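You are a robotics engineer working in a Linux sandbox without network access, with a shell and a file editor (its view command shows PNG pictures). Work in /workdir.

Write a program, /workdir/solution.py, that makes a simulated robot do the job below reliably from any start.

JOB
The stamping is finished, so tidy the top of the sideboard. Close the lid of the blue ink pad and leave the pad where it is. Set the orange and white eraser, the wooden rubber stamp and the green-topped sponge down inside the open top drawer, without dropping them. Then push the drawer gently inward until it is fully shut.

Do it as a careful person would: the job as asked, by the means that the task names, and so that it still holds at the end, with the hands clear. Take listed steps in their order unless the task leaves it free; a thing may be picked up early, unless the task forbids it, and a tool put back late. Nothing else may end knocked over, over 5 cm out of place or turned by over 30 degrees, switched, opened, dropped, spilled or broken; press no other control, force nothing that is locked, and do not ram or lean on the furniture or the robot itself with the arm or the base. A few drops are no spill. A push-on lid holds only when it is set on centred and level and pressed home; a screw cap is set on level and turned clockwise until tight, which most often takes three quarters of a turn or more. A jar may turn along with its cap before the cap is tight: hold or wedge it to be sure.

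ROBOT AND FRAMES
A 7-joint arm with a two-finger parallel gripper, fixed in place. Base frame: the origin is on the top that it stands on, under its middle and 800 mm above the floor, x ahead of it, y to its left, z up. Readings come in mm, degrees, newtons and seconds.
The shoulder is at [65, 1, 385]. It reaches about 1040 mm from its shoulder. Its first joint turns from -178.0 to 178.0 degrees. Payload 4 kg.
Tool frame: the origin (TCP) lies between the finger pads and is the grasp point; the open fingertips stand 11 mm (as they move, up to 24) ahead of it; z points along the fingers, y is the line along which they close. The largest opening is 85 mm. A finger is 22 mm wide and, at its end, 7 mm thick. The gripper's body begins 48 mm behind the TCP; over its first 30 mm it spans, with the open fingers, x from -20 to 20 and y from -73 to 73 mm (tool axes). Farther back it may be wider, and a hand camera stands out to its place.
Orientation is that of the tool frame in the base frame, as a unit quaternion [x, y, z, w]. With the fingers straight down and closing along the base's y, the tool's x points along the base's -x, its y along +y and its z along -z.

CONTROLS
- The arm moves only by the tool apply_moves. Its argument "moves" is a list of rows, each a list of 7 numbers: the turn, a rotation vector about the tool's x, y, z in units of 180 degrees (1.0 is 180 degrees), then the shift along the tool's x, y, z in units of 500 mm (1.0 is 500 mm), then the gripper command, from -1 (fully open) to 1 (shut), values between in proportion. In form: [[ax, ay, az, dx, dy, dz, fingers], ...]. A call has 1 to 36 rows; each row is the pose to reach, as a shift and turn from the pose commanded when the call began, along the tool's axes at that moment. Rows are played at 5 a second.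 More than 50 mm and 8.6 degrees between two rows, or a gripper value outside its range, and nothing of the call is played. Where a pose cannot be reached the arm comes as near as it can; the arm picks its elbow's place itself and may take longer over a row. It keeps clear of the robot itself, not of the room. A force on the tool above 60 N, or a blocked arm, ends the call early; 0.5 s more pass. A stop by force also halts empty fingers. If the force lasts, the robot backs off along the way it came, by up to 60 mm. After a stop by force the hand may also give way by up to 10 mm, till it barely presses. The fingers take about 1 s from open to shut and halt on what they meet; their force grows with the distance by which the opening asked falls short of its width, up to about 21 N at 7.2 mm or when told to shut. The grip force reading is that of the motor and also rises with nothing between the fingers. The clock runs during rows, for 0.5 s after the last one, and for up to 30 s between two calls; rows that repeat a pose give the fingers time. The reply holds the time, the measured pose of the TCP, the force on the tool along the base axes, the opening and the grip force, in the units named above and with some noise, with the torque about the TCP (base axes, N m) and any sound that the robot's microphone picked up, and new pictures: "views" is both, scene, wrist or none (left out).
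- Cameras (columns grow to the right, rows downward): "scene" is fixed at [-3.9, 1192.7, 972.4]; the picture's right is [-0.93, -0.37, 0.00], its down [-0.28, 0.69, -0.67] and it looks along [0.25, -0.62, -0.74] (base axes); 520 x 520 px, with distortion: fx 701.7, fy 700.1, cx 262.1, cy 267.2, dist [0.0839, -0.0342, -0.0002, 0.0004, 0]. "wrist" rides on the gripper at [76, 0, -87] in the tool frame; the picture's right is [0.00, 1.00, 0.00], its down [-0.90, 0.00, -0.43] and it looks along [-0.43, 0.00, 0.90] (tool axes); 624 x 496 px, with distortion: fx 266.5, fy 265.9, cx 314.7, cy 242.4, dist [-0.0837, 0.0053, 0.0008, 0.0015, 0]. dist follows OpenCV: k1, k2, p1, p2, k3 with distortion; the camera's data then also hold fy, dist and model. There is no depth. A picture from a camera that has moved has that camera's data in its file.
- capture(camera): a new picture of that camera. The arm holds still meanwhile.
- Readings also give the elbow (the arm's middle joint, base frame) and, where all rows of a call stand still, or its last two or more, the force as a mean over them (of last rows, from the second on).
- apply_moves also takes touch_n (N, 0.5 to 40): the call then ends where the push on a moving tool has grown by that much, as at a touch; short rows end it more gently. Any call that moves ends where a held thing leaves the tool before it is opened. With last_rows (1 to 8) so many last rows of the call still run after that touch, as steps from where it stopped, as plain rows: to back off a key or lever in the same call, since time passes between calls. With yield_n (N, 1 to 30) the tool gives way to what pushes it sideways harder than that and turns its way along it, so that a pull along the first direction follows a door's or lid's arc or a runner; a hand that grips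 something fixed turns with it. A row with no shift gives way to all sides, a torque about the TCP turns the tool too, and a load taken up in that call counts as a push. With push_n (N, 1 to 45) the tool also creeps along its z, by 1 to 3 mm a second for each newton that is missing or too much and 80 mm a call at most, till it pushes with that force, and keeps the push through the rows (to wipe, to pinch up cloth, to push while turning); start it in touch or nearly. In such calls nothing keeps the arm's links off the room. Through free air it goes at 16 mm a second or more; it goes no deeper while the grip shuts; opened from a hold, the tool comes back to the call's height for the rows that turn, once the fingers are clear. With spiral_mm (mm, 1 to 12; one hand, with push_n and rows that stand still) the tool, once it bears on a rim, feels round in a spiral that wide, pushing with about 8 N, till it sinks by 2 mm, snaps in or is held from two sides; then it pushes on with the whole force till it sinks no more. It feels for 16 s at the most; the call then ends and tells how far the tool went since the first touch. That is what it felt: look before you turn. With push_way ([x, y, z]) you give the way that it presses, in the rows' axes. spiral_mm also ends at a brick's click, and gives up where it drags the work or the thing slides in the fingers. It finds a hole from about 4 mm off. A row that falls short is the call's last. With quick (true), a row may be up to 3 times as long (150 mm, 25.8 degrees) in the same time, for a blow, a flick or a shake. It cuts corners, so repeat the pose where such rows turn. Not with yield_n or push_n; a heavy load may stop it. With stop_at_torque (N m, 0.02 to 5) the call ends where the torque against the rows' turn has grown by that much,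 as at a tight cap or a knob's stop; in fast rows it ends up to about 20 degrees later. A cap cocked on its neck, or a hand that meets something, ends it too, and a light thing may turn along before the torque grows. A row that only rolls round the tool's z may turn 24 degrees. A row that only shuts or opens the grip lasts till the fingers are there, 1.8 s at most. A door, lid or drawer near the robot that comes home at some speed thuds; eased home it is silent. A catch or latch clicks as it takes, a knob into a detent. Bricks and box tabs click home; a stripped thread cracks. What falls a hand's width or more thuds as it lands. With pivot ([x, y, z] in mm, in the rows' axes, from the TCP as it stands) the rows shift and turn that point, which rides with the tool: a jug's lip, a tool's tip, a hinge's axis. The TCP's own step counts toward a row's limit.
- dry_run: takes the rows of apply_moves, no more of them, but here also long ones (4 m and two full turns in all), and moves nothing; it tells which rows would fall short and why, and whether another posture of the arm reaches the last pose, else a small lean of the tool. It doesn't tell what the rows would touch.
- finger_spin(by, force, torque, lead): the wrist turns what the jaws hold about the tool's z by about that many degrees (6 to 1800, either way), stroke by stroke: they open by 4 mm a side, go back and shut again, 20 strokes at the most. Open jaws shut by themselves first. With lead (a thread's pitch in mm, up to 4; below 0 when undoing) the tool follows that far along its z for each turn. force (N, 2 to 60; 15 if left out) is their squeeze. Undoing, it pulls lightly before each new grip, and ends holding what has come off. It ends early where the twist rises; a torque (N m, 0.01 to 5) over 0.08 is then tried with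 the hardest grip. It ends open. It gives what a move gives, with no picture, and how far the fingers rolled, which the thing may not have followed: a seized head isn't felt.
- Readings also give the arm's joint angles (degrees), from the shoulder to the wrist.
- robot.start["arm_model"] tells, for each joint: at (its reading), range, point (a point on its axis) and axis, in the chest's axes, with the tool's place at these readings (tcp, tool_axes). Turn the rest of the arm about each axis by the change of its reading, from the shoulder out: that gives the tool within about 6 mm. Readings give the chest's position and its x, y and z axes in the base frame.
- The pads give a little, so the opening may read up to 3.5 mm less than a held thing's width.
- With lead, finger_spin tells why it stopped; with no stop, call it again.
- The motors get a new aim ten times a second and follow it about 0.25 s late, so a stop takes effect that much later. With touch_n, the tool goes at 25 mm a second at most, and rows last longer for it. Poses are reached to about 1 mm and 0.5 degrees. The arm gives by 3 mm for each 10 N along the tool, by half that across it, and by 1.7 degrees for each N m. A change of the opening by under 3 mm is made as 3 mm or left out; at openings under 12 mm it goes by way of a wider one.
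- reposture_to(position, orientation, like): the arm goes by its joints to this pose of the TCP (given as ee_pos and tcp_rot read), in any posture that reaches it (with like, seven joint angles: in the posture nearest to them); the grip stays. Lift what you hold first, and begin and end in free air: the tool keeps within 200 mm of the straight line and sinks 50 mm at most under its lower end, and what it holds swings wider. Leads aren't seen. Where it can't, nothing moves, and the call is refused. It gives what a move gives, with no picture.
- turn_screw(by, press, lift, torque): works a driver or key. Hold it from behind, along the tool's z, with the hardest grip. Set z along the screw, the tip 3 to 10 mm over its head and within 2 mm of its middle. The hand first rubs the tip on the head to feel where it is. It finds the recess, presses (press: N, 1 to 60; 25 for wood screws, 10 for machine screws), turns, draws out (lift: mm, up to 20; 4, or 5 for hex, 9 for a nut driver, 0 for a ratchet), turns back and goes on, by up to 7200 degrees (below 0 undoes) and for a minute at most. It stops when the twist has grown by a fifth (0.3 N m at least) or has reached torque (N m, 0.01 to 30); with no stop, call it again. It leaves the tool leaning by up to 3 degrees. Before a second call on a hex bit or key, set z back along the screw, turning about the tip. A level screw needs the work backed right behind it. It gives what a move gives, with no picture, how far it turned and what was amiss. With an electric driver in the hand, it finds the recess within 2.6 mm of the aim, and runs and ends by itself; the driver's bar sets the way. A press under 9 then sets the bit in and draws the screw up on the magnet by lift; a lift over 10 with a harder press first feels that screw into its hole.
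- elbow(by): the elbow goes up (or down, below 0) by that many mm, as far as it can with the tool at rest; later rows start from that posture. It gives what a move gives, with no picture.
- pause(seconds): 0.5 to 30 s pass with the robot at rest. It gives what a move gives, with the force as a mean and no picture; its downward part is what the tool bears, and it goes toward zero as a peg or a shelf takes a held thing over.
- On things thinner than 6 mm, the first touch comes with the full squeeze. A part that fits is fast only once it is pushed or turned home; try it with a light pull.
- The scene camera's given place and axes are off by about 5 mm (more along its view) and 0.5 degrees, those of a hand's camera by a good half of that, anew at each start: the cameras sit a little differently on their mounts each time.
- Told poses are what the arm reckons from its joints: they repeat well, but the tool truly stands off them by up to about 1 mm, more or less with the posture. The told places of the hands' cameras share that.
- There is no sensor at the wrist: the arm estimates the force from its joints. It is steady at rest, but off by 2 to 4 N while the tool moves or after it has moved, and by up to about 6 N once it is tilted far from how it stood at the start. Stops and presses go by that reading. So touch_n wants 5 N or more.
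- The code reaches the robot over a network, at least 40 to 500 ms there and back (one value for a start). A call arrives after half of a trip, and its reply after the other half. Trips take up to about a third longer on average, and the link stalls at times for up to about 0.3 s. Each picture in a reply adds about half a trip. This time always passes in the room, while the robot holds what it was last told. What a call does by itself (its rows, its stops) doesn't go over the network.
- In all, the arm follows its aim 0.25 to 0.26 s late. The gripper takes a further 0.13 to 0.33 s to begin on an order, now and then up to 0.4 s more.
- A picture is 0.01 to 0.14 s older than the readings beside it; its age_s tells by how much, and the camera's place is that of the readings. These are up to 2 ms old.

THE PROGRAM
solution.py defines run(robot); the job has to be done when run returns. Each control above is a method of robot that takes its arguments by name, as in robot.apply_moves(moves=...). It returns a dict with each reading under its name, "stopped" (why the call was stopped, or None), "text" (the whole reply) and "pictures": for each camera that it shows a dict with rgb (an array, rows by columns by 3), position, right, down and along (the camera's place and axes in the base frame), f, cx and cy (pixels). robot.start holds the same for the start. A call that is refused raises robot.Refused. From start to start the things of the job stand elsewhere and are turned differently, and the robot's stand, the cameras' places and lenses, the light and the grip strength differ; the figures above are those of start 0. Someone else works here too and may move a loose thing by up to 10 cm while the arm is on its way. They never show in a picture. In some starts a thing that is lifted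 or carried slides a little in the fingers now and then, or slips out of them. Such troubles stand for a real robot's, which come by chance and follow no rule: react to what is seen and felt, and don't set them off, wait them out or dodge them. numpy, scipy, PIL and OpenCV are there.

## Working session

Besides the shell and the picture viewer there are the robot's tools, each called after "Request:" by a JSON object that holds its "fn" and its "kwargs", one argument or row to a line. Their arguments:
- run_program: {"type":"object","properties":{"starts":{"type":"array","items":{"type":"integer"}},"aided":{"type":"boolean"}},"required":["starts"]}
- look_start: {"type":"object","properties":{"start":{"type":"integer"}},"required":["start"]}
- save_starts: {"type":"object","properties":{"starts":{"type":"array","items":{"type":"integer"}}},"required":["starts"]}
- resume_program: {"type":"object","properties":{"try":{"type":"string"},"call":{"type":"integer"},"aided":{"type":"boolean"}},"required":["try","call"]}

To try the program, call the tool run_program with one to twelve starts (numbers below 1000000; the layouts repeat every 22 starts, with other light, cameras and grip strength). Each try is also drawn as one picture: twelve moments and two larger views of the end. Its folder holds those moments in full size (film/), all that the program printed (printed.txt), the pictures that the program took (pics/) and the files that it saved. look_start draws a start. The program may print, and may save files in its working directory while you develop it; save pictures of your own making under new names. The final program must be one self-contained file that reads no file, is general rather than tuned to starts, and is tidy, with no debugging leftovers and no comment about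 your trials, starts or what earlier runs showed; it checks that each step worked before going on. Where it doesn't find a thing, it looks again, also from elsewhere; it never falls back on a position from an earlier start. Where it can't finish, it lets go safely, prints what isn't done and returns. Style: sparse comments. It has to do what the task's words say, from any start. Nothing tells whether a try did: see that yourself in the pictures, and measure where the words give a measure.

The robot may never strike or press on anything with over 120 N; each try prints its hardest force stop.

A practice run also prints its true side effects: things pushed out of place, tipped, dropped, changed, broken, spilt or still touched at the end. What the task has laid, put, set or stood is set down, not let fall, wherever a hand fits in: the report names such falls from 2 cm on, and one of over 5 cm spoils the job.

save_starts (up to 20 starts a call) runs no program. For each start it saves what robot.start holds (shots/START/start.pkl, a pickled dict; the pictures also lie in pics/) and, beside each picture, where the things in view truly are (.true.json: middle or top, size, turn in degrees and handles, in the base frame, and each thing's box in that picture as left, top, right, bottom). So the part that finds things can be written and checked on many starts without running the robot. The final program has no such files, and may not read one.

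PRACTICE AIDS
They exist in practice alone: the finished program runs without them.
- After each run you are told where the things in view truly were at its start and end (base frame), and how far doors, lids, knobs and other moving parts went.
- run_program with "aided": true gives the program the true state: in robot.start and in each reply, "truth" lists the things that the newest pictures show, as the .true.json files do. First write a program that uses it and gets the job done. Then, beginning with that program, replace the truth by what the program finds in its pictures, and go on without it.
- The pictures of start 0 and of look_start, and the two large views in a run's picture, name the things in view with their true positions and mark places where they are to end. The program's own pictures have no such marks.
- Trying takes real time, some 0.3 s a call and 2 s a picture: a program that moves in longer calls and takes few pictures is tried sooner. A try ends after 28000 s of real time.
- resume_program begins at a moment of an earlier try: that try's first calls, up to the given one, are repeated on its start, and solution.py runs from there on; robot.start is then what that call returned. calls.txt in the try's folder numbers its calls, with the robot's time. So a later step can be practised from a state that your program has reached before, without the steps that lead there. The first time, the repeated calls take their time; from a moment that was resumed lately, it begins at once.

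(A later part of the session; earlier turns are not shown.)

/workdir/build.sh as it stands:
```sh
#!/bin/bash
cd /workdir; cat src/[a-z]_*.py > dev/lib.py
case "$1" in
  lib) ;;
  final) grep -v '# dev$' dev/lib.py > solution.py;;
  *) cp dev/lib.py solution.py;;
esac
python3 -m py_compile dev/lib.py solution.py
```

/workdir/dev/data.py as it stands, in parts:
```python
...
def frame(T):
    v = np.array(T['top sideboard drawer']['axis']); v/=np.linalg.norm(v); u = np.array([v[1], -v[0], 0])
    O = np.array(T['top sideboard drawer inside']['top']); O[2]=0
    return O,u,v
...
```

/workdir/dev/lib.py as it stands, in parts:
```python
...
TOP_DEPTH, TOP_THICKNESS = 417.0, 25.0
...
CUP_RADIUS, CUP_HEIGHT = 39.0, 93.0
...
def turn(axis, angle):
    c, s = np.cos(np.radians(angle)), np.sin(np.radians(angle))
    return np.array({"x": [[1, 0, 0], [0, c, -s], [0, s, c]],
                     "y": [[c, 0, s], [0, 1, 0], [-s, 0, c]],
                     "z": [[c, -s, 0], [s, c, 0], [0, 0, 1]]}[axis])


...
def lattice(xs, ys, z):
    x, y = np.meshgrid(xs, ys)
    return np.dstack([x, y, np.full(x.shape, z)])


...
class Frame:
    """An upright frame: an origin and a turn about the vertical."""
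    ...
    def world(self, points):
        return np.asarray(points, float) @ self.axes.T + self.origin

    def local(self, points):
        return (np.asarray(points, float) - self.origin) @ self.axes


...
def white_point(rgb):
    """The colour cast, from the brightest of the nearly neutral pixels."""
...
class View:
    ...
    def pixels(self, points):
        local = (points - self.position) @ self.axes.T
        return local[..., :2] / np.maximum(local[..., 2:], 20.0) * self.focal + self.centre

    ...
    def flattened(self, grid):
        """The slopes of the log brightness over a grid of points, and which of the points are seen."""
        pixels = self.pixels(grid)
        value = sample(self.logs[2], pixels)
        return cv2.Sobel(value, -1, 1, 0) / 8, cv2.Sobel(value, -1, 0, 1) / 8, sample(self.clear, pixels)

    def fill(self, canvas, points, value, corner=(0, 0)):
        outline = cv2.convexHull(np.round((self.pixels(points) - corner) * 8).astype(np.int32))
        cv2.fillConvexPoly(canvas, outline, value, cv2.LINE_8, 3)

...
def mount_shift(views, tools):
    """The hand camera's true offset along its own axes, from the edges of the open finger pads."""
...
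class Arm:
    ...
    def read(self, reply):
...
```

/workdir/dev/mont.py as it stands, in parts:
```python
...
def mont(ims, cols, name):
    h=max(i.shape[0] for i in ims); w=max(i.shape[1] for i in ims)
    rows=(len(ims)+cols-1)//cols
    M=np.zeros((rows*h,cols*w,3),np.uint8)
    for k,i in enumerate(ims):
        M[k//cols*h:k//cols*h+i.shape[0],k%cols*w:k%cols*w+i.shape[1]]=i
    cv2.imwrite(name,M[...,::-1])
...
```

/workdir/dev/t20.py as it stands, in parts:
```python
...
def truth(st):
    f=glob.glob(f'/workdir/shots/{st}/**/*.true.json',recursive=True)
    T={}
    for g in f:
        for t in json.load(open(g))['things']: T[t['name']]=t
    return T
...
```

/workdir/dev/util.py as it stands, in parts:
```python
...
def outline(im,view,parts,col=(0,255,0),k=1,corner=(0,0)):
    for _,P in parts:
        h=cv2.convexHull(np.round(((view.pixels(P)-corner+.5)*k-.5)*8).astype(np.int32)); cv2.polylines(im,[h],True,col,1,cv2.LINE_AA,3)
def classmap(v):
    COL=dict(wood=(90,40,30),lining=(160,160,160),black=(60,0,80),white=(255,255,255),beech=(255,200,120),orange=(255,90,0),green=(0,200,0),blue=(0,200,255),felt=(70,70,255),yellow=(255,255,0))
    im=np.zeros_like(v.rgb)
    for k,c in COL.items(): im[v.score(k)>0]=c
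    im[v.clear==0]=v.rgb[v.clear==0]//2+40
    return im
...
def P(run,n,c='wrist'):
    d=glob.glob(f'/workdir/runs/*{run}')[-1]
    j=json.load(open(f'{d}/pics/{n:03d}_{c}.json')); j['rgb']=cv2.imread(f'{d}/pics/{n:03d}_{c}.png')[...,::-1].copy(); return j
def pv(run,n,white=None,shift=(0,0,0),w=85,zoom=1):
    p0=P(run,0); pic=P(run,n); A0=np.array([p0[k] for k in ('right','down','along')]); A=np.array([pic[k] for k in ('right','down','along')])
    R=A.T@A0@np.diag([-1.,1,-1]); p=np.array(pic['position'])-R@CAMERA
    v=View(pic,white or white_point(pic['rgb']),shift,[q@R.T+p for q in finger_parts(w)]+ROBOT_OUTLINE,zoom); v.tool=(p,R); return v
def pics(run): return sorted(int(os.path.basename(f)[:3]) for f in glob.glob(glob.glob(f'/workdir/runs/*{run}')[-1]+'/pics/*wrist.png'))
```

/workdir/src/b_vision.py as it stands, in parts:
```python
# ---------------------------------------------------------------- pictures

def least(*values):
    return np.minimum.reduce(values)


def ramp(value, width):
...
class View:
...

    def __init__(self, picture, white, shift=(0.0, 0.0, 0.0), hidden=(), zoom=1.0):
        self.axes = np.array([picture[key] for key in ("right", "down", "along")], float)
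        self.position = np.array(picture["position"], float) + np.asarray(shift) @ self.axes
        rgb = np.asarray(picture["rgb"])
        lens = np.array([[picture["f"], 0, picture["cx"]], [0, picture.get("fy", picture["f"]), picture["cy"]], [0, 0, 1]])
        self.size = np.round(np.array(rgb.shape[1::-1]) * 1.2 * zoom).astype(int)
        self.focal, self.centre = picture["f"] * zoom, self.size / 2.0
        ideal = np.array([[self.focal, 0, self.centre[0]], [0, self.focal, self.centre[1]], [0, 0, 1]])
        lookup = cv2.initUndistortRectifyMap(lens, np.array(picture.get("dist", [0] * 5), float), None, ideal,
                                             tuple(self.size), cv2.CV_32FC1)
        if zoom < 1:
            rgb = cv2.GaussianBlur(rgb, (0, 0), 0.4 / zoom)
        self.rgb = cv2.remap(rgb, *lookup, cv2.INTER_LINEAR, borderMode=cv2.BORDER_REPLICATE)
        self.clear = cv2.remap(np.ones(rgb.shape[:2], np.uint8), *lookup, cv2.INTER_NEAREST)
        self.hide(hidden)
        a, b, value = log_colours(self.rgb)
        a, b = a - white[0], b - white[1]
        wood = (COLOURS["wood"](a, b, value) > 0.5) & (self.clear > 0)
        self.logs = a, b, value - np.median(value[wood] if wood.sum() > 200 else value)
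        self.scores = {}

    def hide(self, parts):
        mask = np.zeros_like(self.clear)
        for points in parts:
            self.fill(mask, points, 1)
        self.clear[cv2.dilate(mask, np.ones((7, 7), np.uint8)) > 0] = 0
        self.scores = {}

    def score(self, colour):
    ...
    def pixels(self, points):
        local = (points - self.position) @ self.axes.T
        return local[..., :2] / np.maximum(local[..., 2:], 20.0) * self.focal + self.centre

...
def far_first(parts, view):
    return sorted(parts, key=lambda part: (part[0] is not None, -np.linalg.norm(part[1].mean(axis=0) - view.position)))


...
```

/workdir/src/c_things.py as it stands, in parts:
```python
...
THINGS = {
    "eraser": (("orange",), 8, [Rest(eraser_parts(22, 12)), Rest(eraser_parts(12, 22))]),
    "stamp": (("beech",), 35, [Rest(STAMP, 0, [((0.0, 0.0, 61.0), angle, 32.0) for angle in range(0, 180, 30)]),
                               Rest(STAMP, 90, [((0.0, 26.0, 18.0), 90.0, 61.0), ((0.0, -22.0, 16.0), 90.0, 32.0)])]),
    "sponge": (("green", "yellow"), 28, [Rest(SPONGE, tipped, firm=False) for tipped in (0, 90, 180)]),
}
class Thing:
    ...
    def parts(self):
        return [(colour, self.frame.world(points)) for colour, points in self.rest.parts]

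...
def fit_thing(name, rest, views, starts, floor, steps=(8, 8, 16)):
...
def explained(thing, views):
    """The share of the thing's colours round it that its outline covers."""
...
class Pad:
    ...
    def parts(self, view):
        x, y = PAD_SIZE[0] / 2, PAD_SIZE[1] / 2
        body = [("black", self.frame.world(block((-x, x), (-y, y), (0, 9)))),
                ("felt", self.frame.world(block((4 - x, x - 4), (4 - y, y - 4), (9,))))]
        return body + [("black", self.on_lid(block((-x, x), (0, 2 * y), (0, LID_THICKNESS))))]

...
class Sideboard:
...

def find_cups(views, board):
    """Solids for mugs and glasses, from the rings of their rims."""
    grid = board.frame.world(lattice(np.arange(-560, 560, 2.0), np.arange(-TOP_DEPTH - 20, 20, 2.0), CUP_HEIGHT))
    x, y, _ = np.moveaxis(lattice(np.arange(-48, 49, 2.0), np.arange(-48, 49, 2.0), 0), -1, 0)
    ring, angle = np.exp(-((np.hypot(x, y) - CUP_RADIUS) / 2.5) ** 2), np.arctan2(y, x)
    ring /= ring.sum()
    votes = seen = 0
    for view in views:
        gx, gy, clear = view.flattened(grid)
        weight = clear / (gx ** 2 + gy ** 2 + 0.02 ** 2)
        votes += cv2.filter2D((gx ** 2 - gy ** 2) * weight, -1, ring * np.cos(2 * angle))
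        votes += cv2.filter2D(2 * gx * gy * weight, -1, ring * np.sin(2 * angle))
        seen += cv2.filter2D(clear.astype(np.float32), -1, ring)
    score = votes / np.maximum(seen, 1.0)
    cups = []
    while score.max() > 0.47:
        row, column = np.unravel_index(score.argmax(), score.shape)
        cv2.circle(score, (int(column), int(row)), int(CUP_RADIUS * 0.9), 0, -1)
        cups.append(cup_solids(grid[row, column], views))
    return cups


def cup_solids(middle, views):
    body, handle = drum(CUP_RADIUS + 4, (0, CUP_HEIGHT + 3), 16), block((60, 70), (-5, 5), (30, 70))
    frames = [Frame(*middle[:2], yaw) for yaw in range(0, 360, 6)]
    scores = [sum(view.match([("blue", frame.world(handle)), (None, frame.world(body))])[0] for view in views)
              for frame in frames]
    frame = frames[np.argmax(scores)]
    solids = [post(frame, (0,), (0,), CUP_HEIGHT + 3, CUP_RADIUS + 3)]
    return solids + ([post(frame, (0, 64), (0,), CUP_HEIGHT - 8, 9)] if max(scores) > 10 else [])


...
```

```bash
cd /workdir; python3 - <<'E'
p='src/c_things.py'; s=open(p).read()
a=s.index('def find_cups'); b=s.index('def cup_solids')
s=s[:a]+'''def rim_scores(views, board):
    """Over a grid at the height of the rims of mugs and glasses: how ring-like it is, and how much of the ring is seen."""
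    grid = board.frame.world(lattice(np.arange(-560, 560, 2.0), np.arange(-TOP_DEPTH - 20, 20, 2.0), CUP_HEIGHT))
    x, y, _ = np.moveaxis(lattice(np.arange(-48, 49, 2.0), np.arange(-48, 49, 2.0), 0), -1, 0)
    ring, angle = np.exp(-((np.hypot(x, y) - CUP_RADIUS) / 2.5) ** 2), np.arctan2(y, x)
    ring /= ring.sum()
    votes = seen = 0
    for view in views:
        gx, gy, clear = view.flattened(grid)
        weight = clear / (gx ** 2 + gy ** 2 + 0.02 ** 2)
        votes += cv2.filter2D((gx ** 2 - gy ** 2) * weight, -1, ring * np.cos(2 * angle))
        votes += cv2.filter2D(2 * gx * gy * weight, -1, ring * np.sin(2 * angle))
        seen += cv2.filter2D(clear.astype(np.float32), -1, ring)
    return grid, votes / np.maximum(seen, 1.0), seen


def find_cups(views, board, known):
    """Solids for the mugs and glasses: the known ones unless their place shows empty, and new ones."""
    grid, score, seen = rim_scores(views, board)
    cups = []
    for cup in known:
        distance = np.linalg.norm(grid[..., :2] - cup[0].frame.origin[:2], axis=-1)
        if score[distance < 10].max() > 0.25 or seen[distance < 10].min() < 0.95:
            cups.append(cup)
            score[distance < 20] = 0
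    while score.max() > 0.47:
        middle = grid[np.unravel_index(score.argmax(), score.shape)]
        score[np.linalg.norm(grid - middle, axis=-1) < 1.8 * CUP_RADIUS] = 0
        cups.append(cup_solids(middle, views))
    return cups


'''+s[b:]
open(p,'w').write(s)
E
./build.sh lib; cd dev; cat > t21.py <<'E'
from t20 import *
for run in sys.argv[1:]:
    n=pics(run)[1:4]
    white=white_point(P(run,n[0])['rgb'])
    vs=[pv(run,k,white) for k in n]
    sh=mount_shift(vs,[v.tool for v in vs])
    T=truth(int(run.split('start')[1])%22)
    d=T['top sideboard drawer inside']; yaw=d['yaw']+180
    c=d['top']; F=Frame(c[0],c[1],yaw); B=Sideboard(*F.world((0,-20,0))[:2],yaw,220)
    print(run)
    for k in pics(run)[1:]:
        v=pv(run,k,white,sh); grid,score,seen=rim_scores([v],B); out=[]; rest=score.copy()
        for nm in ('mug','tumbler'):
            if nm not in T: continue
            dist=np.linalg.norm(grid[...,:2]-T[nm]['centre'][:2],axis=-1)
            out.append('%s %.2f seen %.2f'%(nm,score[dist<10].max(),seen[dist<10].min())); rest[dist<70]=0
        i=np.unravel_index(rest.argmax(),rest.shape)
        print('  ',k,round(v.position[2]),out,'false %.2f'%rest.max(),grid[i][:2].round(),'%.2f'%seen[i])
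E
python3 t21.py 010_start11{0,3,5}
```

```text
010_start110
   6 332 [] false 0.33 [420. 437.] 1.00
   10 402 [] false 0.65 [499. 267.] 1.00
   13 385 [] false 0.90 [413. 178.] 1.00
   18 297 [] false 0.41 [495. 266.] 0.60
   23 235 [] false 0.40 [539. 395.] 1.00
   35 299 [] false 0.39 [488. 403.] 0.91
   40 217 [] false 0.31 [283. 280.] 1.00
   44 146 [] false 0.26 [192. 195.] 0.42
   63 239 [] false 0.28 [395. 514.] 1.00
   68 235 [] false 0.49 [471. 463.] 0.97
   74 218 [] false 0.33 [419. 444.] 0.95
   77 190 [] false 0.34 [433. 481.] 1.00
   97 239 [] false 0.27 [399. 441.] 0.53
   102 239 [] false 0.08 [314. 521.] 0.17
   106 238 [] false 0.30 [475. 603.] 1.00
   112 235 [] false 0.33 [519. 505.] 0.53
   115 174 [] false 0.35 [287. 477.] 0.76
   133 238 [] false 0.27 [397. 440.] 0.52
010_start113
   5 329 [] false 0.40 [630.  52.] 1.00
   8 399 [] false 0.35 [768. -66.] 0.77
   12 384 [] false 0.76 [ 290. -198.] 0.85
   17 296 [] false 0.43 [ 414. -196.] 0.79
   23 234 [] false 0.41 [ 530. -136.] 1.00
   36 296 [] false 0.47 [ 414. -198.] 0.79
   42 181 [] false 0.72 [ 288. -200.] 0.77
   46 112 [] false 0.20 [318. -48.] 0.49
   65 236 [] false 0.30 [614.  66.] 0.56
   71 233 [] false 0.39 [ 584. -108.] 1.00
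   74 206 [] false 0.45 [ 596. -128.] 1.00
   93 237 [] false 0.29 [712. 118.] 0.52
   98 236 [] false 0.06 [610. 140.] 0.09
   104 232 [] false 0.32 [698. 124.] 1.00
   107 172 [] false 0.29 [696.  84.] 0.64
   126 236 [] false 0.28 [712. 118.] 0.54
010_start115
   5 338 ['mug 0.00 seen 0.00', 'tumbler 0.00 seen -0.00'] false 0.34 [419. 424.] 0.70
   8 409 ['mug 0.13 seen 0.44', 'tumbler 0.62 seen 0.96'] false 0.34 [486. 606.] 0.95
   12 391 ['mug 0.40 seen 1.00', 'tumbler 0.46 seen 0.59'] false 0.26 [313. 479.] 0.50
   17 307 ['mug 0.00 seen 0.00', 'tumbler 0.39 seen 0.51'] false 0.38 [475. 419.] 1.00
   23 241 ['mug 0.00 seen 0.00', 'tumbler 0.29 seen 0.91'] false 0.40 [507. 426.] 1.00
   36 306 ['mug 0.00 seen 0.00', 'tumbler 0.37 seen 0.50'] false 0.39 [455. 436.] 0.86
   42 223 ['mug 0.39 seen 0.86', 'tumbler 0.00 seen 0.00'] false 0.30 [298. 480.] 1.00
   46 152 ['mug 0.07 seen 0.09', 'tumbler 0.00 seen -0.00'] false 0.21 [245. 312.] 0.37
   53 223 ['mug 0.46 seen 0.74', 'tumbler 0.00 seen 0.00'] false 0.33 [299. 479.] 1.00
   57 152 ['mug 0.06 seen 0.09', 'tumbler 0.00 seen -0.00'] false 0.20 [245. 312.] 0.36
   79 247 ['mug 0.00 seen -0.00', 'tumbler 0.00 seen -0.00'] false 0.30 [390. 626.] 0.49
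   85 240 ['mug 0.12 seen 0.00', 'tumbler 0.09 seen 0.00'] false 0.35 [404. 439.] 1.00
   88 213 ['mug 0.00 seen 0.00', 'tumbler 0.00 seen 0.00'] false 0.27 [329. 288.] 0.58
   107 246 ['mug 0.00 seen -0.00', 'tumbler 0.00 seen -0.00'] false 0.31 [390. 626.] 0.49
   112 245 ['mug 0.00 seen 0.00', 'tumbler 0.00 seen -0.00'] false 0.12 [284. 562.] 0.23
   118 241 ['mug 0.00 seen 0.00', 'tumbler 0.00 seen -0.00'] false 0.28 [301. 520.] 1.00
   121 181 ['mug 0.00 seen 0.00', 'tumbler 0.00 seen -0.00'] false 0.23 [349. 568.] 0.78
   140 246 ['mug 0.00 seen -0.00', 'tumbler 0.00 seen -0.00'] false 0.31 [390. 626.] 0.49
```

```bash
cd /workdir/dev; cat > t21.py <<'E'
from t20 import *
def scores(views, board):
    grid = board.frame.world(lattice(np.arange(-560, 560, 2.0), np.arange(-TOP_DEPTH - 20, 20, 2.0), CUP_HEIGHT))
    x, y, _ = np.moveaxis(lattice(np.arange(-48, 49, 2.0), np.arange(-48, 49, 2.0), 0), -1, 0)
    ring, angle = np.exp(-((np.hypot(x, y) - CUP_RADIUS) / 2.5) ** 2), np.arctan2(y, x)
    ring /= ring.sum()
    A=B=C=0
    for view in views:
        gx, gy, clear = view.flattened(grid)
        weight = clear / (gx ** 2 + gy ** 2 + 0.02 ** 2)
        A=A+(gx ** 2 - gy ** 2) * weight; B=B+2 * gx * gy * weight; C=C+clear.astype(np.float32)
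    N=6; out=[]
    for k in range(N):
        part=ring*(np.floor(angle/np.pi*N)%N==k); part/=part.sum()
        out.append((cv2.filter2D(A,-1,part*np.cos(2*angle))+cv2.filter2D(B,-1,part*np.sin(2*angle)))/np.maximum(cv2.filter2D(C,-1,part),0.5))
    out=np.sort(out,axis=0)
    seen=cv2.filter2D(C,-1,ring)
    old=rim_scores(views,board)[1]
    return grid,dict(old=old,m=out.mean(0),l1=out[0],l2=out[:2].mean(0),l3=out[:3].mean(0),l4=out[:4].mean(0)),seen
R={}
for run in sys.argv[1:]:
    n=pics(run)[1:4]
    white=white_point(P(run,n[0])['rgb'])
    vs=[pv(run,k,white) for k in n]
    sh=mount_shift(vs,[v.tool for v in vs])
    T=truth(int(run.split('start')[1])%22)
    d=T['top sideboard drawer inside']; yaw=d['yaw']+180
    c=d['top']; F=Frame(c[0],c[1],yaw); B=Sideboard(*F.world((0,-20,0))[:2],yaw,220)
    pad=np.array(T['ink pad']['centre']) if 'ink pad' in T else np.r_[T['ink pad lid']['pivot'][:2],0]+F.axes[:,1]*36
    cups=[pad+F.axes@o for o in ((-90,-110,0),(-215,-110,0))]
    for k in [n]+[[k] for k in pics(run)[1:]]:
        grid,S,seen=scores([pv(run,j,white,sh) for j in k],B)
        for key,score in S.items():
            rest=score.copy()
            for nm,c in zip(('tumbler','mug'),cups):
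                dist=np.linalg.norm(grid[...,:2]-c[:2],axis=-1)
                if len(k)>1: R.setdefault((key,'survey '+nm),[]).append(score[dist<12].max())
                elif seen[dist<12].mean()>.8: R.setdefault((key,nm),[]).append(score[dist<12].max())
                rest[dist<70]=0
            R.setdefault((key,'false'+' survey'*(len(k)>1)),[]).append(rest.max())
for k in sorted(R):
    v=np.sort(R[k]); print(k,len(v),(v[-8:] if 'false' in k[1] else v[:12]).round(2))
E
python3 t21.py 010_start11{0,1,2,3,4,5} 009_start100
```

```text
('l1', 'false') 117 [0.38 0.38 0.38 0.39 0.39 0.4  0.4  0.41]
('l1', 'false survey') 7 [0.15 0.2  0.21 0.21 0.3  0.3  0.35]
('l1', 'mug') 9 [0.86 0.86 0.86 0.87 0.87 0.89 0.89 0.89 0.9 ]
('l1', 'survey mug') 7 [0.83 0.84 0.86 0.86 0.86 0.87 0.9 ]
('l1', 'survey tumbler') 7 [0.33 0.43 0.45 0.48 0.56 0.58 0.62]
('l1', 'tumbler') 19 [-0.03 -0.02  0.02  0.05  0.05  0.06  0.3   0.31  0.41  0.47  0.48  0.5 ]
('l2', 'false') 117 [0.42 0.42 0.42 0.44 0.44 0.46 0.48 0.48]
('l2', 'false survey') 7 [0.25 0.25 0.26 0.33 0.39 0.41 0.48]
('l2', 'mug') 9 [0.86 0.86 0.87 0.88 0.88 0.89 0.89 0.9  0.9 ]
('l2', 'survey mug') 7 [0.84 0.86 0.87 0.87 0.87 0.89 0.9 ]
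('l2', 'survey tumbler') 7 [0.38 0.45 0.45 0.51 0.57 0.59 0.63]
('l2', 'tumbler') 19 [-0.01  0.    0.03  0.08  0.1   0.15  0.35  0.36  0.45  0.48  0.48  0.52]
('l3', 'false') 117 [0.49 0.5  0.5  0.51 0.51 0.52 0.52 0.57]
('l3', 'false survey') 7 [0.29 0.29 0.3  0.38 0.5  0.52 0.57]
('l3', 'mug') 9 [0.87 0.87 0.88 0.88 0.89 0.89 0.9  0.9  0.91]
('l3', 'survey mug') 7 [0.86 0.87 0.88 0.88 0.89 0.9  0.91]
('l3', 'survey tumbler') 7 [0.42 0.46 0.48 0.54 0.6  0.6  0.65]
('l3', 'tumbler') 19 [0.03 0.03 0.04 0.12 0.14 0.21 0.39 0.45 0.48 0.48 0.5  0.54]
('l4', 'false') 117 [0.53 0.55 0.55 0.56 0.56 0.58 0.58 0.63]
('l4', 'false survey') 7 [0.31 0.33 0.34 0.45 0.58 0.58 0.63]
('l4', 'mug') 9 [0.87 0.88 0.88 0.89 0.89 0.9  0.91 0.91 0.91]
('l4', 'survey mug') 7 [0.86 0.87 0.88 0.88 0.9  0.91 0.91]
('l4', 'survey tumbler') 7 [0.45 0.49 0.51 0.57 0.61 0.62 0.66]
('l4', 'tumbler') 19 [0.05 0.07 0.07 0.19 0.2  0.28 0.41 0.51 0.51 0.52 0.53 0.56]
('m', 'false') 117 [0.62 0.62 0.63 0.63 0.63 0.67 0.68 0.71]
('m', 'false survey') 7 [0.43 0.47 0.5  0.57 0.67 0.68 0.71]
('m', 'mug') 9 [0.87 0.89 0.89 0.9  0.91 0.91 0.91 0.92 0.92]
('m', 'survey mug') 7 [0.88 0.89 0.89 0.9  0.91 0.92 0.92]
('m', 'survey tumbler') 7 [0.5  0.53 0.57 0.62 0.63 0.65 0.68]
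('m', 'tumbler') 19 [0.11 0.16 0.16 0.28 0.3  0.4  0.45 0.57 0.58 0.59 0.6  0.6 ]
('old', 'false') 117 [0.42 0.42 0.42 0.42 0.43 0.45 0.46 0.49]
('old', 'false survey') 7 [0.32 0.33 0.34 0.34 0.34 0.35 0.36]
('old', 'mug') 9 [0.72 0.76 0.87 0.89 0.9  0.91 0.91 0.92 0.92]
('old', 'survey mug') 7 [0.67 0.88 0.89 0.89 0.9  0.91 0.92]
('old', 'survey tumbler') 7 [0.51 0.52 0.56 0.62 0.63 0.64 0.68]
('old', 'tumbler') 19 [0.1  0.11 0.15 0.26 0.29 0.3  0.45 0.52 0.53 0.58 0.58 0.59]
```

```bash
cd /workdir/dev; sed -i 's/part),0.5))/part),1.0))/' t21.py; python3 t21.py 010_start11{0,1,2,3,4,5} 009_start100 | grep -v "'m'"
```

```text
('l1', 'false') 117 [0.28 0.3  0.31 0.33 0.33 0.33 0.33 0.34]
('l1', 'false survey') 7 [0.13 0.17 0.17 0.2  0.2  0.2  0.21]
('l1', 'mug') 9 [0.45 0.5  0.86 0.86 0.87 0.87 0.89 0.89 0.9 ]
('l1', 'survey mug') 7 [0.46 0.83 0.84 0.86 0.86 0.86 0.87]
('l1', 'survey tumbler') 7 [0.33 0.43 0.45 0.48 0.56 0.58 0.62]
('l1', 'tumbler') 19 [-0.03 -0.02  0.02  0.05  0.05  0.06  0.3   0.31  0.33  0.35  0.41  0.47]
('l2', 'false') 117 [0.31 0.33 0.33 0.34 0.34 0.35 0.35 0.36]
('l2', 'false survey') 7 [0.2  0.22 0.22 0.24 0.25 0.26 0.27]
('l2', 'mug') 9 [0.47 0.51 0.86 0.86 0.88 0.88 0.89 0.9  0.9 ]
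('l2', 'survey mug') 7 [0.47 0.84 0.86 0.87 0.87 0.87 0.89]
('l2', 'survey tumbler') 7 [0.38 0.45 0.45 0.51 0.57 0.59 0.63]
('l2', 'tumbler') 19 [-0.01  0.    0.03  0.08  0.1   0.15  0.35  0.35  0.36  0.39  0.45  0.48]
('l3', 'false') 117 [0.35 0.35 0.35 0.36 0.36 0.36 0.36 0.39]
('l3', 'false survey') 7 [0.23 0.27 0.27 0.27 0.29 0.29 0.3 ]
('l3', 'mug') 9 [0.52 0.62 0.87 0.87 0.88 0.89 0.9  0.9  0.9 ]
('l3', 'survey mug') 7 [0.47 0.86 0.87 0.88 0.88 0.89 0.9 ]
('l3', 'survey tumbler') 7 [0.42 0.46 0.48 0.54 0.6  0.6  0.65]
('l3', 'tumbler') 19 [0.02 0.03 0.04 0.12 0.14 0.2  0.39 0.39 0.42 0.45 0.48 0.48]
('l4', 'false') 117 [0.36 0.37 0.37 0.37 0.37 0.38 0.38 0.42]
('l4', 'false survey') 7 [0.27 0.29 0.3  0.3  0.31 0.32 0.32]
('l4', 'mug') 9 [0.62 0.69 0.87 0.88 0.89 0.89 0.91 0.91 0.91]
('l4', 'survey mug') 7 [0.57 0.86 0.87 0.88 0.88 0.9  0.91]
('l4', 'survey tumbler') 7 [0.45 0.49 0.51 0.57 0.61 0.62 0.66]
('l4', 'tumbler') 19 [0.05 0.07 0.07 0.19 0.2  0.24 0.41 0.43 0.44 0.51 0.51 0.52]
('old', 'false') 117 [0.42 0.42 0.42 0.42 0.43 0.45 0.46 0.49]
('old', 'false survey') 7 [0.32 0.33 0.34 0.34 0.34 0.35 0.36]
('old', 'mug') 9 [0.72 0.76 0.87 0.89 0.9  0.91 0.91 0.92 0.92]
('old', 'survey mug') 7 [0.67 0.88 0.89 0.89 0.9  0.91 0.92]
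('old', 'survey tumbler') 7 [0.51 0.52 0.56 0.62 0.63 0.64 0.68]
('old', 'tumbler') 19 [0.1  0.11 0.15 0.26 0.29 0.3  0.45 0.52 0.53 0.58 0.58 0.59]
```

```bash
cd /workdir; python3 - <<'E'
p='src/c_things.py'; s=open(p).read()
a=s.index('def rim_scores'); b=s.index('def cup_solids')
s=s[:a]+'''def find_cups(views, board):
    """Solids for mugs and glasses, from the rings of their rims."""
    grid = board.frame.world(lattice(np.arange(-560, 560, 2.0), np.arange(-TOP_DEPTH - 20, 20, 2.0), CUP_HEIGHT))
    x, y, _ = np.moveaxis(lattice(np.arange(-48, 49, 2.0), np.arange(-48, 49, 2.0), 0), -1, 0)
    ring, angle = np.exp(-((np.hypot(x, y) - CUP_RADIUS) / 2.5) ** 2), np.arctan2(y, x)
    ring /= ring.sum()
    votes = seen = 0
    for view in views:
        gx, gy, clear = view.flattened(grid)
        weight = clear / (gx ** 2 + gy ** 2 + 0.02 ** 2)
        votes += cv2.filter2D((gx ** 2 - gy ** 2) * weight, -1, ring * np.cos(2 * angle))
        votes += cv2.filter2D(2 * gx * gy * weight, -1, ring * np.sin(2 * angle))
        seen += cv2.filter2D(clear.astype(np.float32), -1, ring)
    score = votes / np.maximum(seen, 1.0)
    cups = []
    while score.max() > (0.44 if len(views) > 1 else 0.56):
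        middle = grid[np.unravel_index(score.argmax(), score.shape)]
        score[np.linalg.norm(grid - middle, axis=-1) < 1.8 * CUP_RADIUS] = 0
        cups.append(cup_solids(middle, views))
    return cups


'''+s[b:]
open(p,'w').write(s)
E
./build.sh lib; cd dev; cat > t22.py <<'E'
from t20 import *
ims=[]
for run,k,w in (('010_start115',46,44),('010_start113',46,44),('010_start111',None,44)):
    n=pics(run)[1:4]; k=k or pics(run)[8]
    white=white_point(P(run,n[0])['rgb'])
    vs=[pv(run,j,white) for j in n]; sh=mount_shift(vs,[v.tool for v in vs])
    T=truth(int(run.split('start')[1])%22)['eraser']
    v=pv(run,k,white,sh,w)
    best=max((fit_thing('eraser',THINGS['eraser'][2][0],[v],[(*T['centre'][:2],T['yaw']+f)],0,(4,4,8)) for f in (0,180)),key=lambda t:t.quality)
    print(run,k,best.quality,explained(best,[v]),best.frame.origin,T['centre'])
    c=v.pixels(best.frame.origin).astype(int); im=v.rgb.copy(); outline(im,v,best.parts())
    sl=np.s_[max(c[1]-130,0):c[1]+130,max(c[0]-130,0):c[0]+130]
    ims+=[cv2.resize(x[sl],(520,520)) for x in (im,classmap(v))]
    m=np.zeros(v.clear.shape,np.uint8); v.fill(m,best.parts()[1][1],1); m=cv2.erode(m,np.ones((7,7)))>0
    print('  orange',[np.percentile(x[m],[20,50,80]).round(2) for x in v.logs])
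    m=np.zeros(v.clear.shape,np.uint8); v.fill(m,best.parts()[3][1],1); m=cv2.erode(m,np.ones((7,7)))>0
    print('  white',[np.percentile(x[m],[20,50,80]).round(2) for x in v.logs])
mont(ims,4,'/workdir/view/a.png')
E
python3 t22.py
```

```text
010_start115 46 0.0 0.0 [190. 353.   0.] [190.0, 353.0, 6.0]
  orange [array([0.62, 0.65, 0.66]), array([0.8 , 0.93, 1.04]), array([0.12, 0.21, 0.43])]
  white [array([0.  , 0.01, 0.01]), array([0.02, 0.02, 0.03]), array([1.19, 1.24, 1.27])]
010_start113 46 0.4695466391116289 0.9441840647635279 [250.5  -26.25   0.  ] [252.0, -29.0, 6.0]
  orange [array([0.15, 0.69, 0.7 ]), array([0.09, 1.22, 1.37]), array([-0.01,  0.05,  0.51])]
  white [array([0.01, 0.02, 0.02]), array([0.03, 0.04, 0.04]), array([0.75, 0.8 , 0.82])]
010_start111 45 0.6607022391186138 0.9901234567901235 [400.75 246.25   0.  ] [403.0, 246.0, 6.0]
  orange [array([0.64, 0.67, 0.68]), array([0.94, 1.1 , 1.19]), array([-0.04,  0.19,  0.36])]
  white [array([0.01, 0.01, 0.02]), array([0.03, 0.04, 0.04]), array([0.58, 0.65, 0.73])]
```

View /workdir/view/a.png

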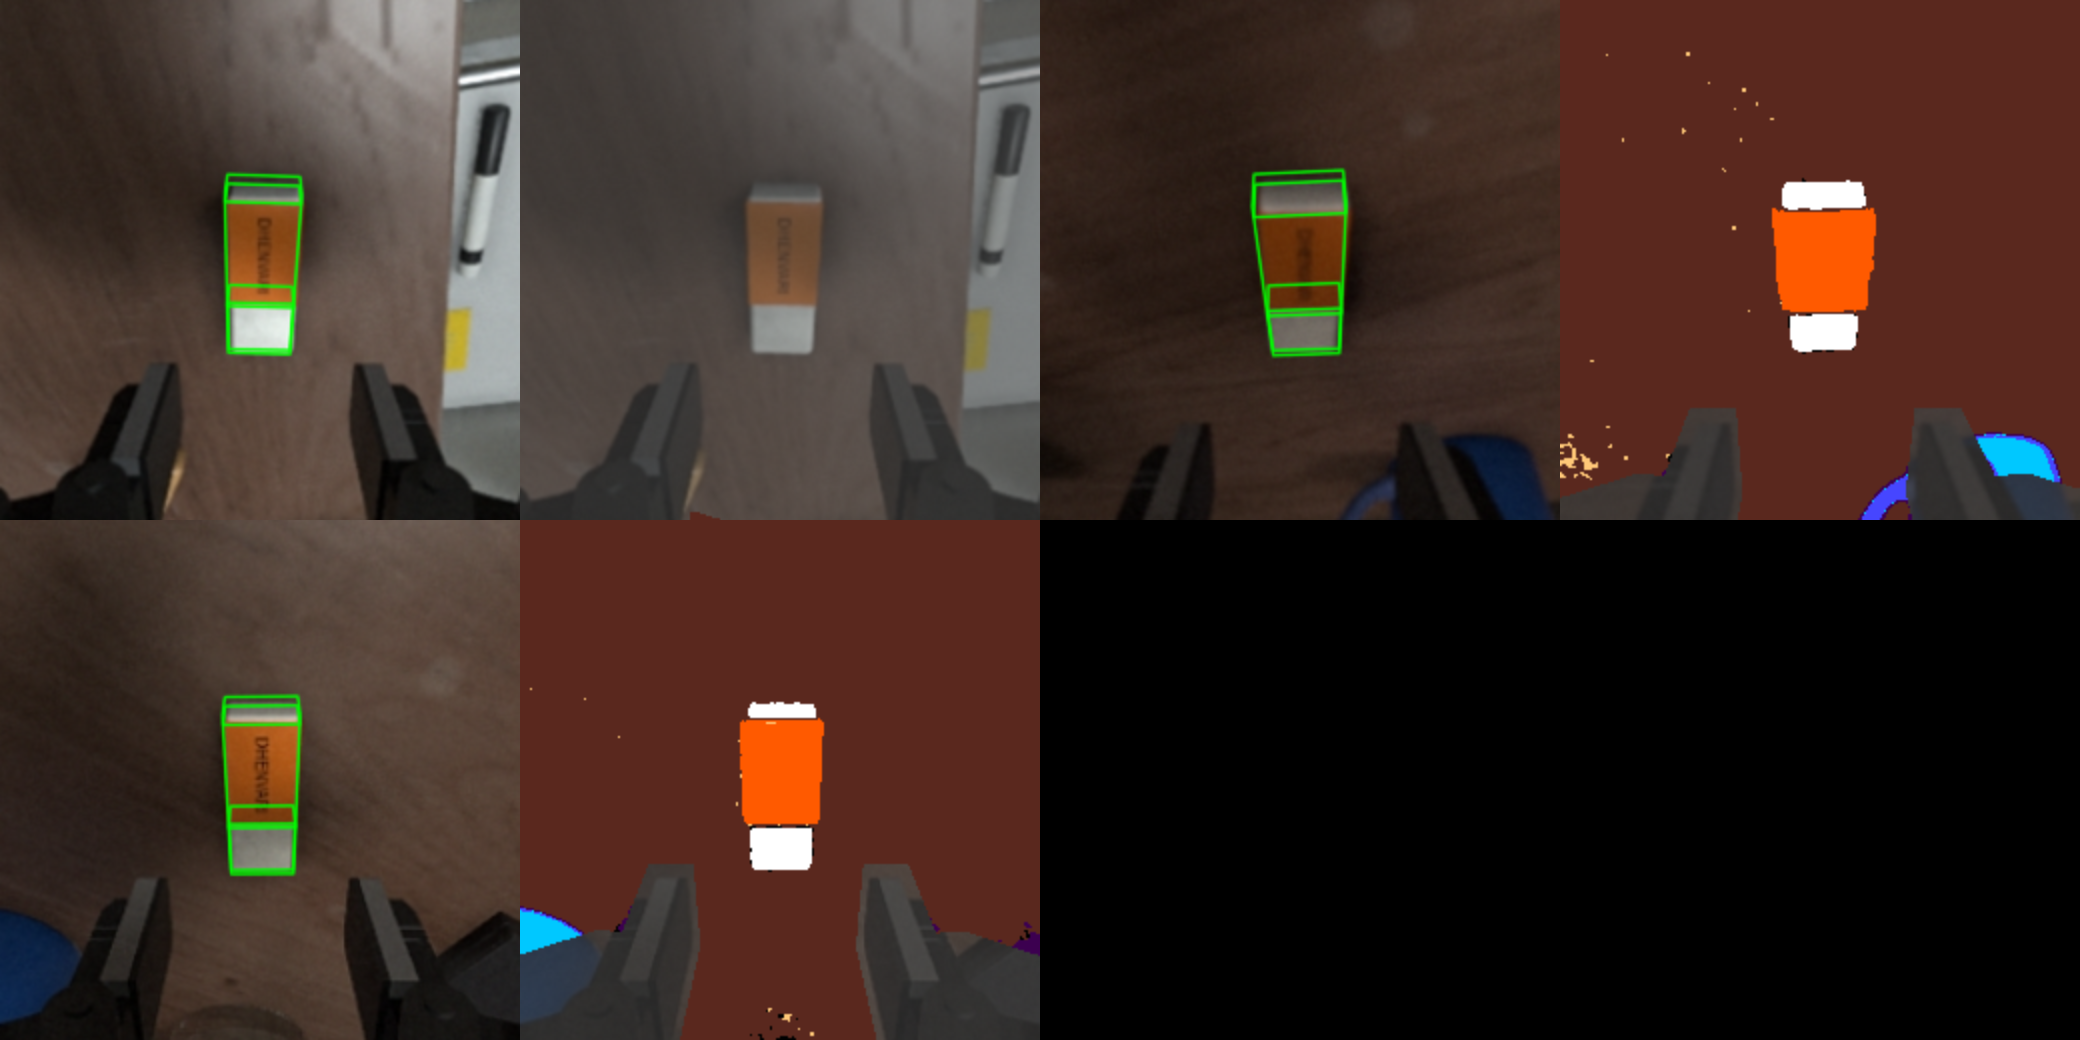

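```bash
cd /workdir; cat dev/t6.py; cd dev; python3 t6.py 2>&1 | tail -15
```

```text
from util import *
import time
SH=pickle.load(open('sh.pkl','rb'))
NM={'eraser':'eraser','stamp':'rubber stamp','sponge':'sponge'}; KEY={'eraser':'aser','stamp':'tamp','sponge':'onge'}
ims=[]
for d in RUNS:
    st=L(d,'start'); wh=white_point(W(d,'s1')['rgb']); T=alltruth(d); O,u,v=frame(T); yaw=heading(u)
    V={n:wview(st,W(d,n),wh,SH[d]) for n in ('s1','s2','s3','pad','aser','tamp','onge') if L(d,n)}
    E0=O-20*v; t=time.time()
    b,q=fit_sideboard([V['s1']],[(E0[0]+9,E0[1]-9,yaw+3,200)],(12,12,3,16))
    out=f"{d[-2:]} board {Frame(*E0[:2],yaw).local(b.frame.origin)[:2].round(1)} {wrap(b.frame.yaw-yaw):.1f} face {b.face+Frame(*E0[:2],yaw).local(b.frame.origin)[1]:.1f} q{q:.2f}"
    im=V['s1'].rgb.copy(); outline(im,V['s1'],b.parts(V['s1']))
    p=find_pad([V['s2'],V['s3']],b.on_top); p2,q=fit_pad([V['pad']],[(*p.frame.origin[:2],p.frame.yaw,p.angle)]); tp=T['ink pad']
    out+=f" | pad {p2.frame.local(tp['centre'])[:2].round(1)} {wrap(p2.frame.yaw-yaw):.1f} {p.angle:.0f} {p2.angle:.0f} q{q:.2f}\n   "
    outline(im,V['s1'],p2.parts(0))
    for n in NM:
        tt=T[NM[n]]
        for vs in ([V['s1'],V['s2'],V['s3']],[V[KEY[n]]] if KEY[n] in V else []):
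            th=find_thing(n,vs,0,b.on_top) if vs else None
            out+=f" {n[:3]} "+(f"{(th.frame.origin-tt['centre'])[:2].round(1)} {wrap(2*(th.frame.yaw-syaw(tt)))/2:.0f} q{th.quality:.2f}{'T' if th.rest is not THINGS[n][2][0] else ''}" if th else 'None')
            if th and len(vs)==1: outline(im,V['s1'],th.parts())
    print(out,round(time.time()-t,1)); ims.append(im[40:440,200:750])
mont(ims[1:4],3,'/workdir/view/a.png')
    era [0.7 0. ] -5 q0.65 era [1. 0.] -2 q0.81 sta [-0.6 -1.8] 0 q0.85 sta [ 0.8 -0.6] 3 q0.86 spo [0.3 0.7] -0 q0.94 spo [0.6 0.3] -0 q0.96 1.1
53 board [-0.3 -1.3] 0.5 face 208.7 q0.75 | pad [0.8 2.1] 0.0 107 106 q0.86
    era [ 0.5 -0.6] 3 q0.66 era [-0.4  0.7] 1 q0.64 sta [-0.1  0.5] 0 q0.70 sta [ 1.2 -0.5] 0 q0.91 spo [ 1.5 -0.6] 1 q0.92 spo [ 1.  -0.2] 0 q0.97 2.5
57 board [ 1.3 -0.3] -0.1 face 208.7 q0.76 | pad [-1.3  0.3] 0.0 108 107 q0.87
    era [2.4 0.2] 2 q0.87 era [1.6 0.2] 2 q0.93 sta [ 1.4 -0.5] 3 q0.78 sta [ 1.1 -0.3] -1 q0.89 spo [ 2.1 -0.5] -0 q0.93 spo [ 0.5 -1.8] -0 q0.96 0.9
58 board [ 2.9 -1.9] 0.0 face 209.1 q0.73 | pad [-1.2  0.8] 0.0 108 108 q0.88
    era [4.6 3.7] 2 q0.65 era [0.3 2. ] 4 q0.89 sta [1.5 1.7] 1 q0.76 sta [0.7 1.6] 1 q0.89 spo [1.5 3.6] 1 q0.94 spo [0.2 1.9] -0 q0.94 1.4
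59 board [ 3.2 -0. ] 0.2 face 210.0 q0.75 | pad [-0.5 -1. ] 0.0 105 106 q0.88
    era [ 2.5 -2. ] -4 q0.82 era [ 1.8 -2.2] -4 q0.91 sta [ 3.1 -0. ] 1 q0.80 sta [ 2.1 -0.9] -5 q0.86 spo [ 1.4 -0.7] -1 q0.93 spo [ 1.6 -1. ] -1 q0.97 0.9
61 board [-3.4 -1.1] -0.4 face 208.4 q0.74 | pad [-0.8  2.2] 0.0 106 107 q0.89
    era [-1.9  1.5] -1 q0.81 era [-2.1  1. ] -2 q0.75 sta [-1.9 -0.3] -1 q0.79 sta [ 0.3 -0.2] 1 q0.88 spo [-1.  -0.9] -1 q0.92 spo [ 0.3 -0.1] -1 q0.96 1.0
62 board [2.2 1.9] 0.4 face 211.9 q0.75 | pad [ 0.5 -1.9] 0.0 108 107 q0.88
    era [3.6 1.9] -1 q0.80 era [0.7 1.4] -1 q0.82 sta [1.8 2.9] 1 q0.70 sta [0.4 2.1] -2 q0.89 spo [2.5 2.1] 0 q0.89 spo [1.7 2.7] 0 q0.96 2.0
63 board [0.4 1.5] 0.3 face 211.0 q0.72 | pad [2.  0.1] 0.0 108 106 q0.86
    era [-0.2  3.3] -2 q0.67 era [0.2 2.5] 1 q0.60 sta None sta None spo [0.6 2. ] 0 q0.93 spo [-0.1  1.7] 0 q0.96 2.4
```

```bash
cd /workdir; python3 - <<'E'
p='src/b_vision.py'; s=open(p).read()
s=s.replace('''key=lambda part: (part[0] is not None, -np.linalg.norm(part[1].mean(axis=0) - view.position)))''','''key=lambda part: -np.linalg.norm(part[1].mean(axis=0) - view.position))''')
s=s.replace('''    def __init__(self, picture, white, shift=(0.0, 0.0, 0.0), hidden=(), zoom=1.0):
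        self.axes = np.array([picture[key] for key in ("right", "down", "along")], float)
        self.position = np.array(picture["position"], float) + np.asarray(shift) @ self.axes
''','''    def __init__(self, picture, white, shift=(0.0, 0.0, 0.0), hidden=(), zoom=1.0, tilt=(0.0, 0.0)):
        self.told = np.array([picture[key] for key in ("position", "right", "down", "along")], float)
        self.aim(shift, tilt)
''')
s=s.replace('''    def hide(self, parts):
        mask = np.zeros_like(self.clear)
        for points in parts:
            self.fill(mask, points, 1)
        self.clear[cv2.dilate(mask, np.ones((7, 7), np.uint8)) > 0] = 0
        self.scores = {}
''','''    def aim(self, shift, tilt):
        """Corrects the told camera: shifts it along its own axes, then tilts it about the fingertips."""
        position, axes = self.told[0], self.told[1:]
        self.axes = turn("x", tilt[0]) @ turn("y", tilt[1]) @ axes
        self.position = position + np.asarray(shift) @ axes + FINGERS_IN_CAMERA @ (axes - self.axes)

    def hide(self, parts):
        mask = np.zeros_like(self.clear)
        for points in parts:
            depth = (points - self.position) @ self.axes[2] - NEAREST
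            ahead = depth > 0
            share = depth[ahead, None, None] / (depth[ahead, None, None] - depth[None, ~ahead, None])
            cuts = points[ahead, None] * (1 - share) + points[None, ~ahead] * share
            if ahead.any():
                self.fill(mask, np.r_[points[ahead], cuts.reshape(-1, 3)], 1)
        self.clear[cv2.dilate(mask, np.ones((7, 7), np.uint8)) > 0] = 0
''')
s=s.replace("np.maximum(local[..., 2:], 20.0)","np.maximum(local[..., 2:], NEAREST)")
s=s.replace('''# ---------------------------------------------------------------- pictures
''','''# ---------------------------------------------------------------- pictures

NEAREST = 20.0
FINGERS_IN_CAMERA = np.array([0.0, 31.0, 106.0])

''')
open(p,'w').write(s)
E
./build.sh lib; cd dev; python3 t6.py 2>&1 | tail -15; python3 t22.py
```

```text
    era [1.2 0. ] -4 q0.82 era [ 1. -1.] -1 q0.92 sta [-0.6 -1.8] 0 q0.85 sta [ 0.8 -0.6] 3 q0.86 spo [0.3 0.7] -0 q0.94 spo [0.6 0.3] -0 q0.96 0.9
53 board [-0.3 -1.3] 0.5 face 208.7 q0.75 | pad [0.8 2.1] 0.0 107 106 q0.86
    era [1.  0.9] 4 q0.76 era [0.6 1.7] 1 q0.88 sta [-0.1  0.5] 0 q0.70 sta [ 1.2 -0.5] 0 q0.91 spo [ 1.5 -0.6] 1 q0.92 spo [ 1.  -0.2] 0 q0.97 2.0
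57 board [ 1.3 -0.3] -0.1 face 208.7 q0.76 | pad [-1.3  0.3] 0.0 108 107 q0.87
    era [2.4 0.2] 2 q0.88 era [1.6 0.2] 2 q0.93 sta [ 1.4 -0.5] 3 q0.78 sta [ 1.1 -0.3] -1 q0.89 spo [ 2.1 -0.5] -0 q0.93 spo [ 0.5 -1.8] -0 q0.96 0.9
58 board [ 2.9 -1.9] 0.0 face 209.1 q0.73 | pad [-1.2  0.8] 0.0 108 108 q0.88
    era [4.6 4.2] 2 q0.68 era [0.3 3. ] 5 q0.90 sta [1.5 1.7] 1 q0.76 sta [0.7 1.6] 1 q0.89 spo [1.5 3.6] 1 q0.94 spo [0.2 1.9] -0 q0.94 1.4
59 board [ 3.2 -0. ] 0.2 face 210.0 q0.75 | pad [-0.5 -1. ] 0.0 105 106 q0.88
    era [ 2.5 -2.5] -4 q0.86 era [ 1.8 -2.2] -4 q0.92 sta [ 3.1 -0. ] 1 q0.80 sta [ 2.1 -0.9] -5 q0.86 spo [ 1.4 -0.7] -1 q0.93 spo [ 1.6 -1. ] -1 q0.97 0.9
61 board [-3.4 -1.1] -0.4 face 208.4 q0.74 | pad [-0.8  2.2] 0.0 106 107 q0.89
    era [-1.9  1.5] -1 q0.83 era [-2.2  1. ] -2 q0.75 sta [-1.9 -0.3] -1 q0.79 sta [ 0.3 -0.2] 1 q0.88 spo [-1.  -0.9] -1 q0.92 spo [ 0.3 -0.1] -1 q0.96 1.0
62 board [2.2 1.9] 0.4 face 211.9 q0.75 | pad [ 0.5 -1.9] 0.0 108 107 q0.88
    era [3.6 1.9] -2 q0.81 era [0.7 1.4] -1 q0.85 sta [1.8 2.9] 1 q0.70 sta [0.4 2.1] -2 q0.89 spo [2.5 2.1] 0 q0.89 spo [1.7 2.7] 0 q0.96 2.1
63 board [0.4 1.5] 0.3 face 211.0 q0.72 | pad [2.  0.1] 0.0 108 106 q0.86
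    era [2.8 1.3] -1 q0.87 era [1.2 1.5] 1 q0.87 sta None sta None spo [0.6 2. ] 0 q0.93 spo [-0.1  1.7] 0 q0.96 2.3
010_start115 46 0.9256866457097686 0.9830917874396136 [189.25 353.5    0.  ] [190.0, 353.0, 6.0]
  orange [array([0.61, 0.65, 0.66]), array([0.76, 0.93, 1.04]), array([0.26, 0.35, 0.56])]
  white [array([0.  , 0.01, 0.01]), array([0.02, 0.02, 0.03]), array([1.35, 1.38, 1.42])]
010_start113 46 0.8409128783418349 0.9454622922880273 [251.5 -25.    0. ] [252.0, -29.0, 6.0]
  orange [array([0.05, 0.69, 0.7 ]), array([0.04, 1.21, 1.37]), array([-0.01,  0.05,  0.49])]
  white [array([0.01, 0.02, 0.03]), array([0.03, 0.04, 0.04]), array([0.74, 0.79, 0.82])]
010_start111 45 0.8524064338146645 0.9782716049382716 [399. 247.   0.] [403.0, 246.0, 6.0]
  orange [array([0.62, 0.67, 0.68]), array([0.85, 1.08, 1.18]), array([-0.  ,  0.21,  0.39])]
  white [array([0.01, 0.02, 0.03]), array([0.03, 0.04, 0.04]), array([0.55, 0.62, 0.71])]
```

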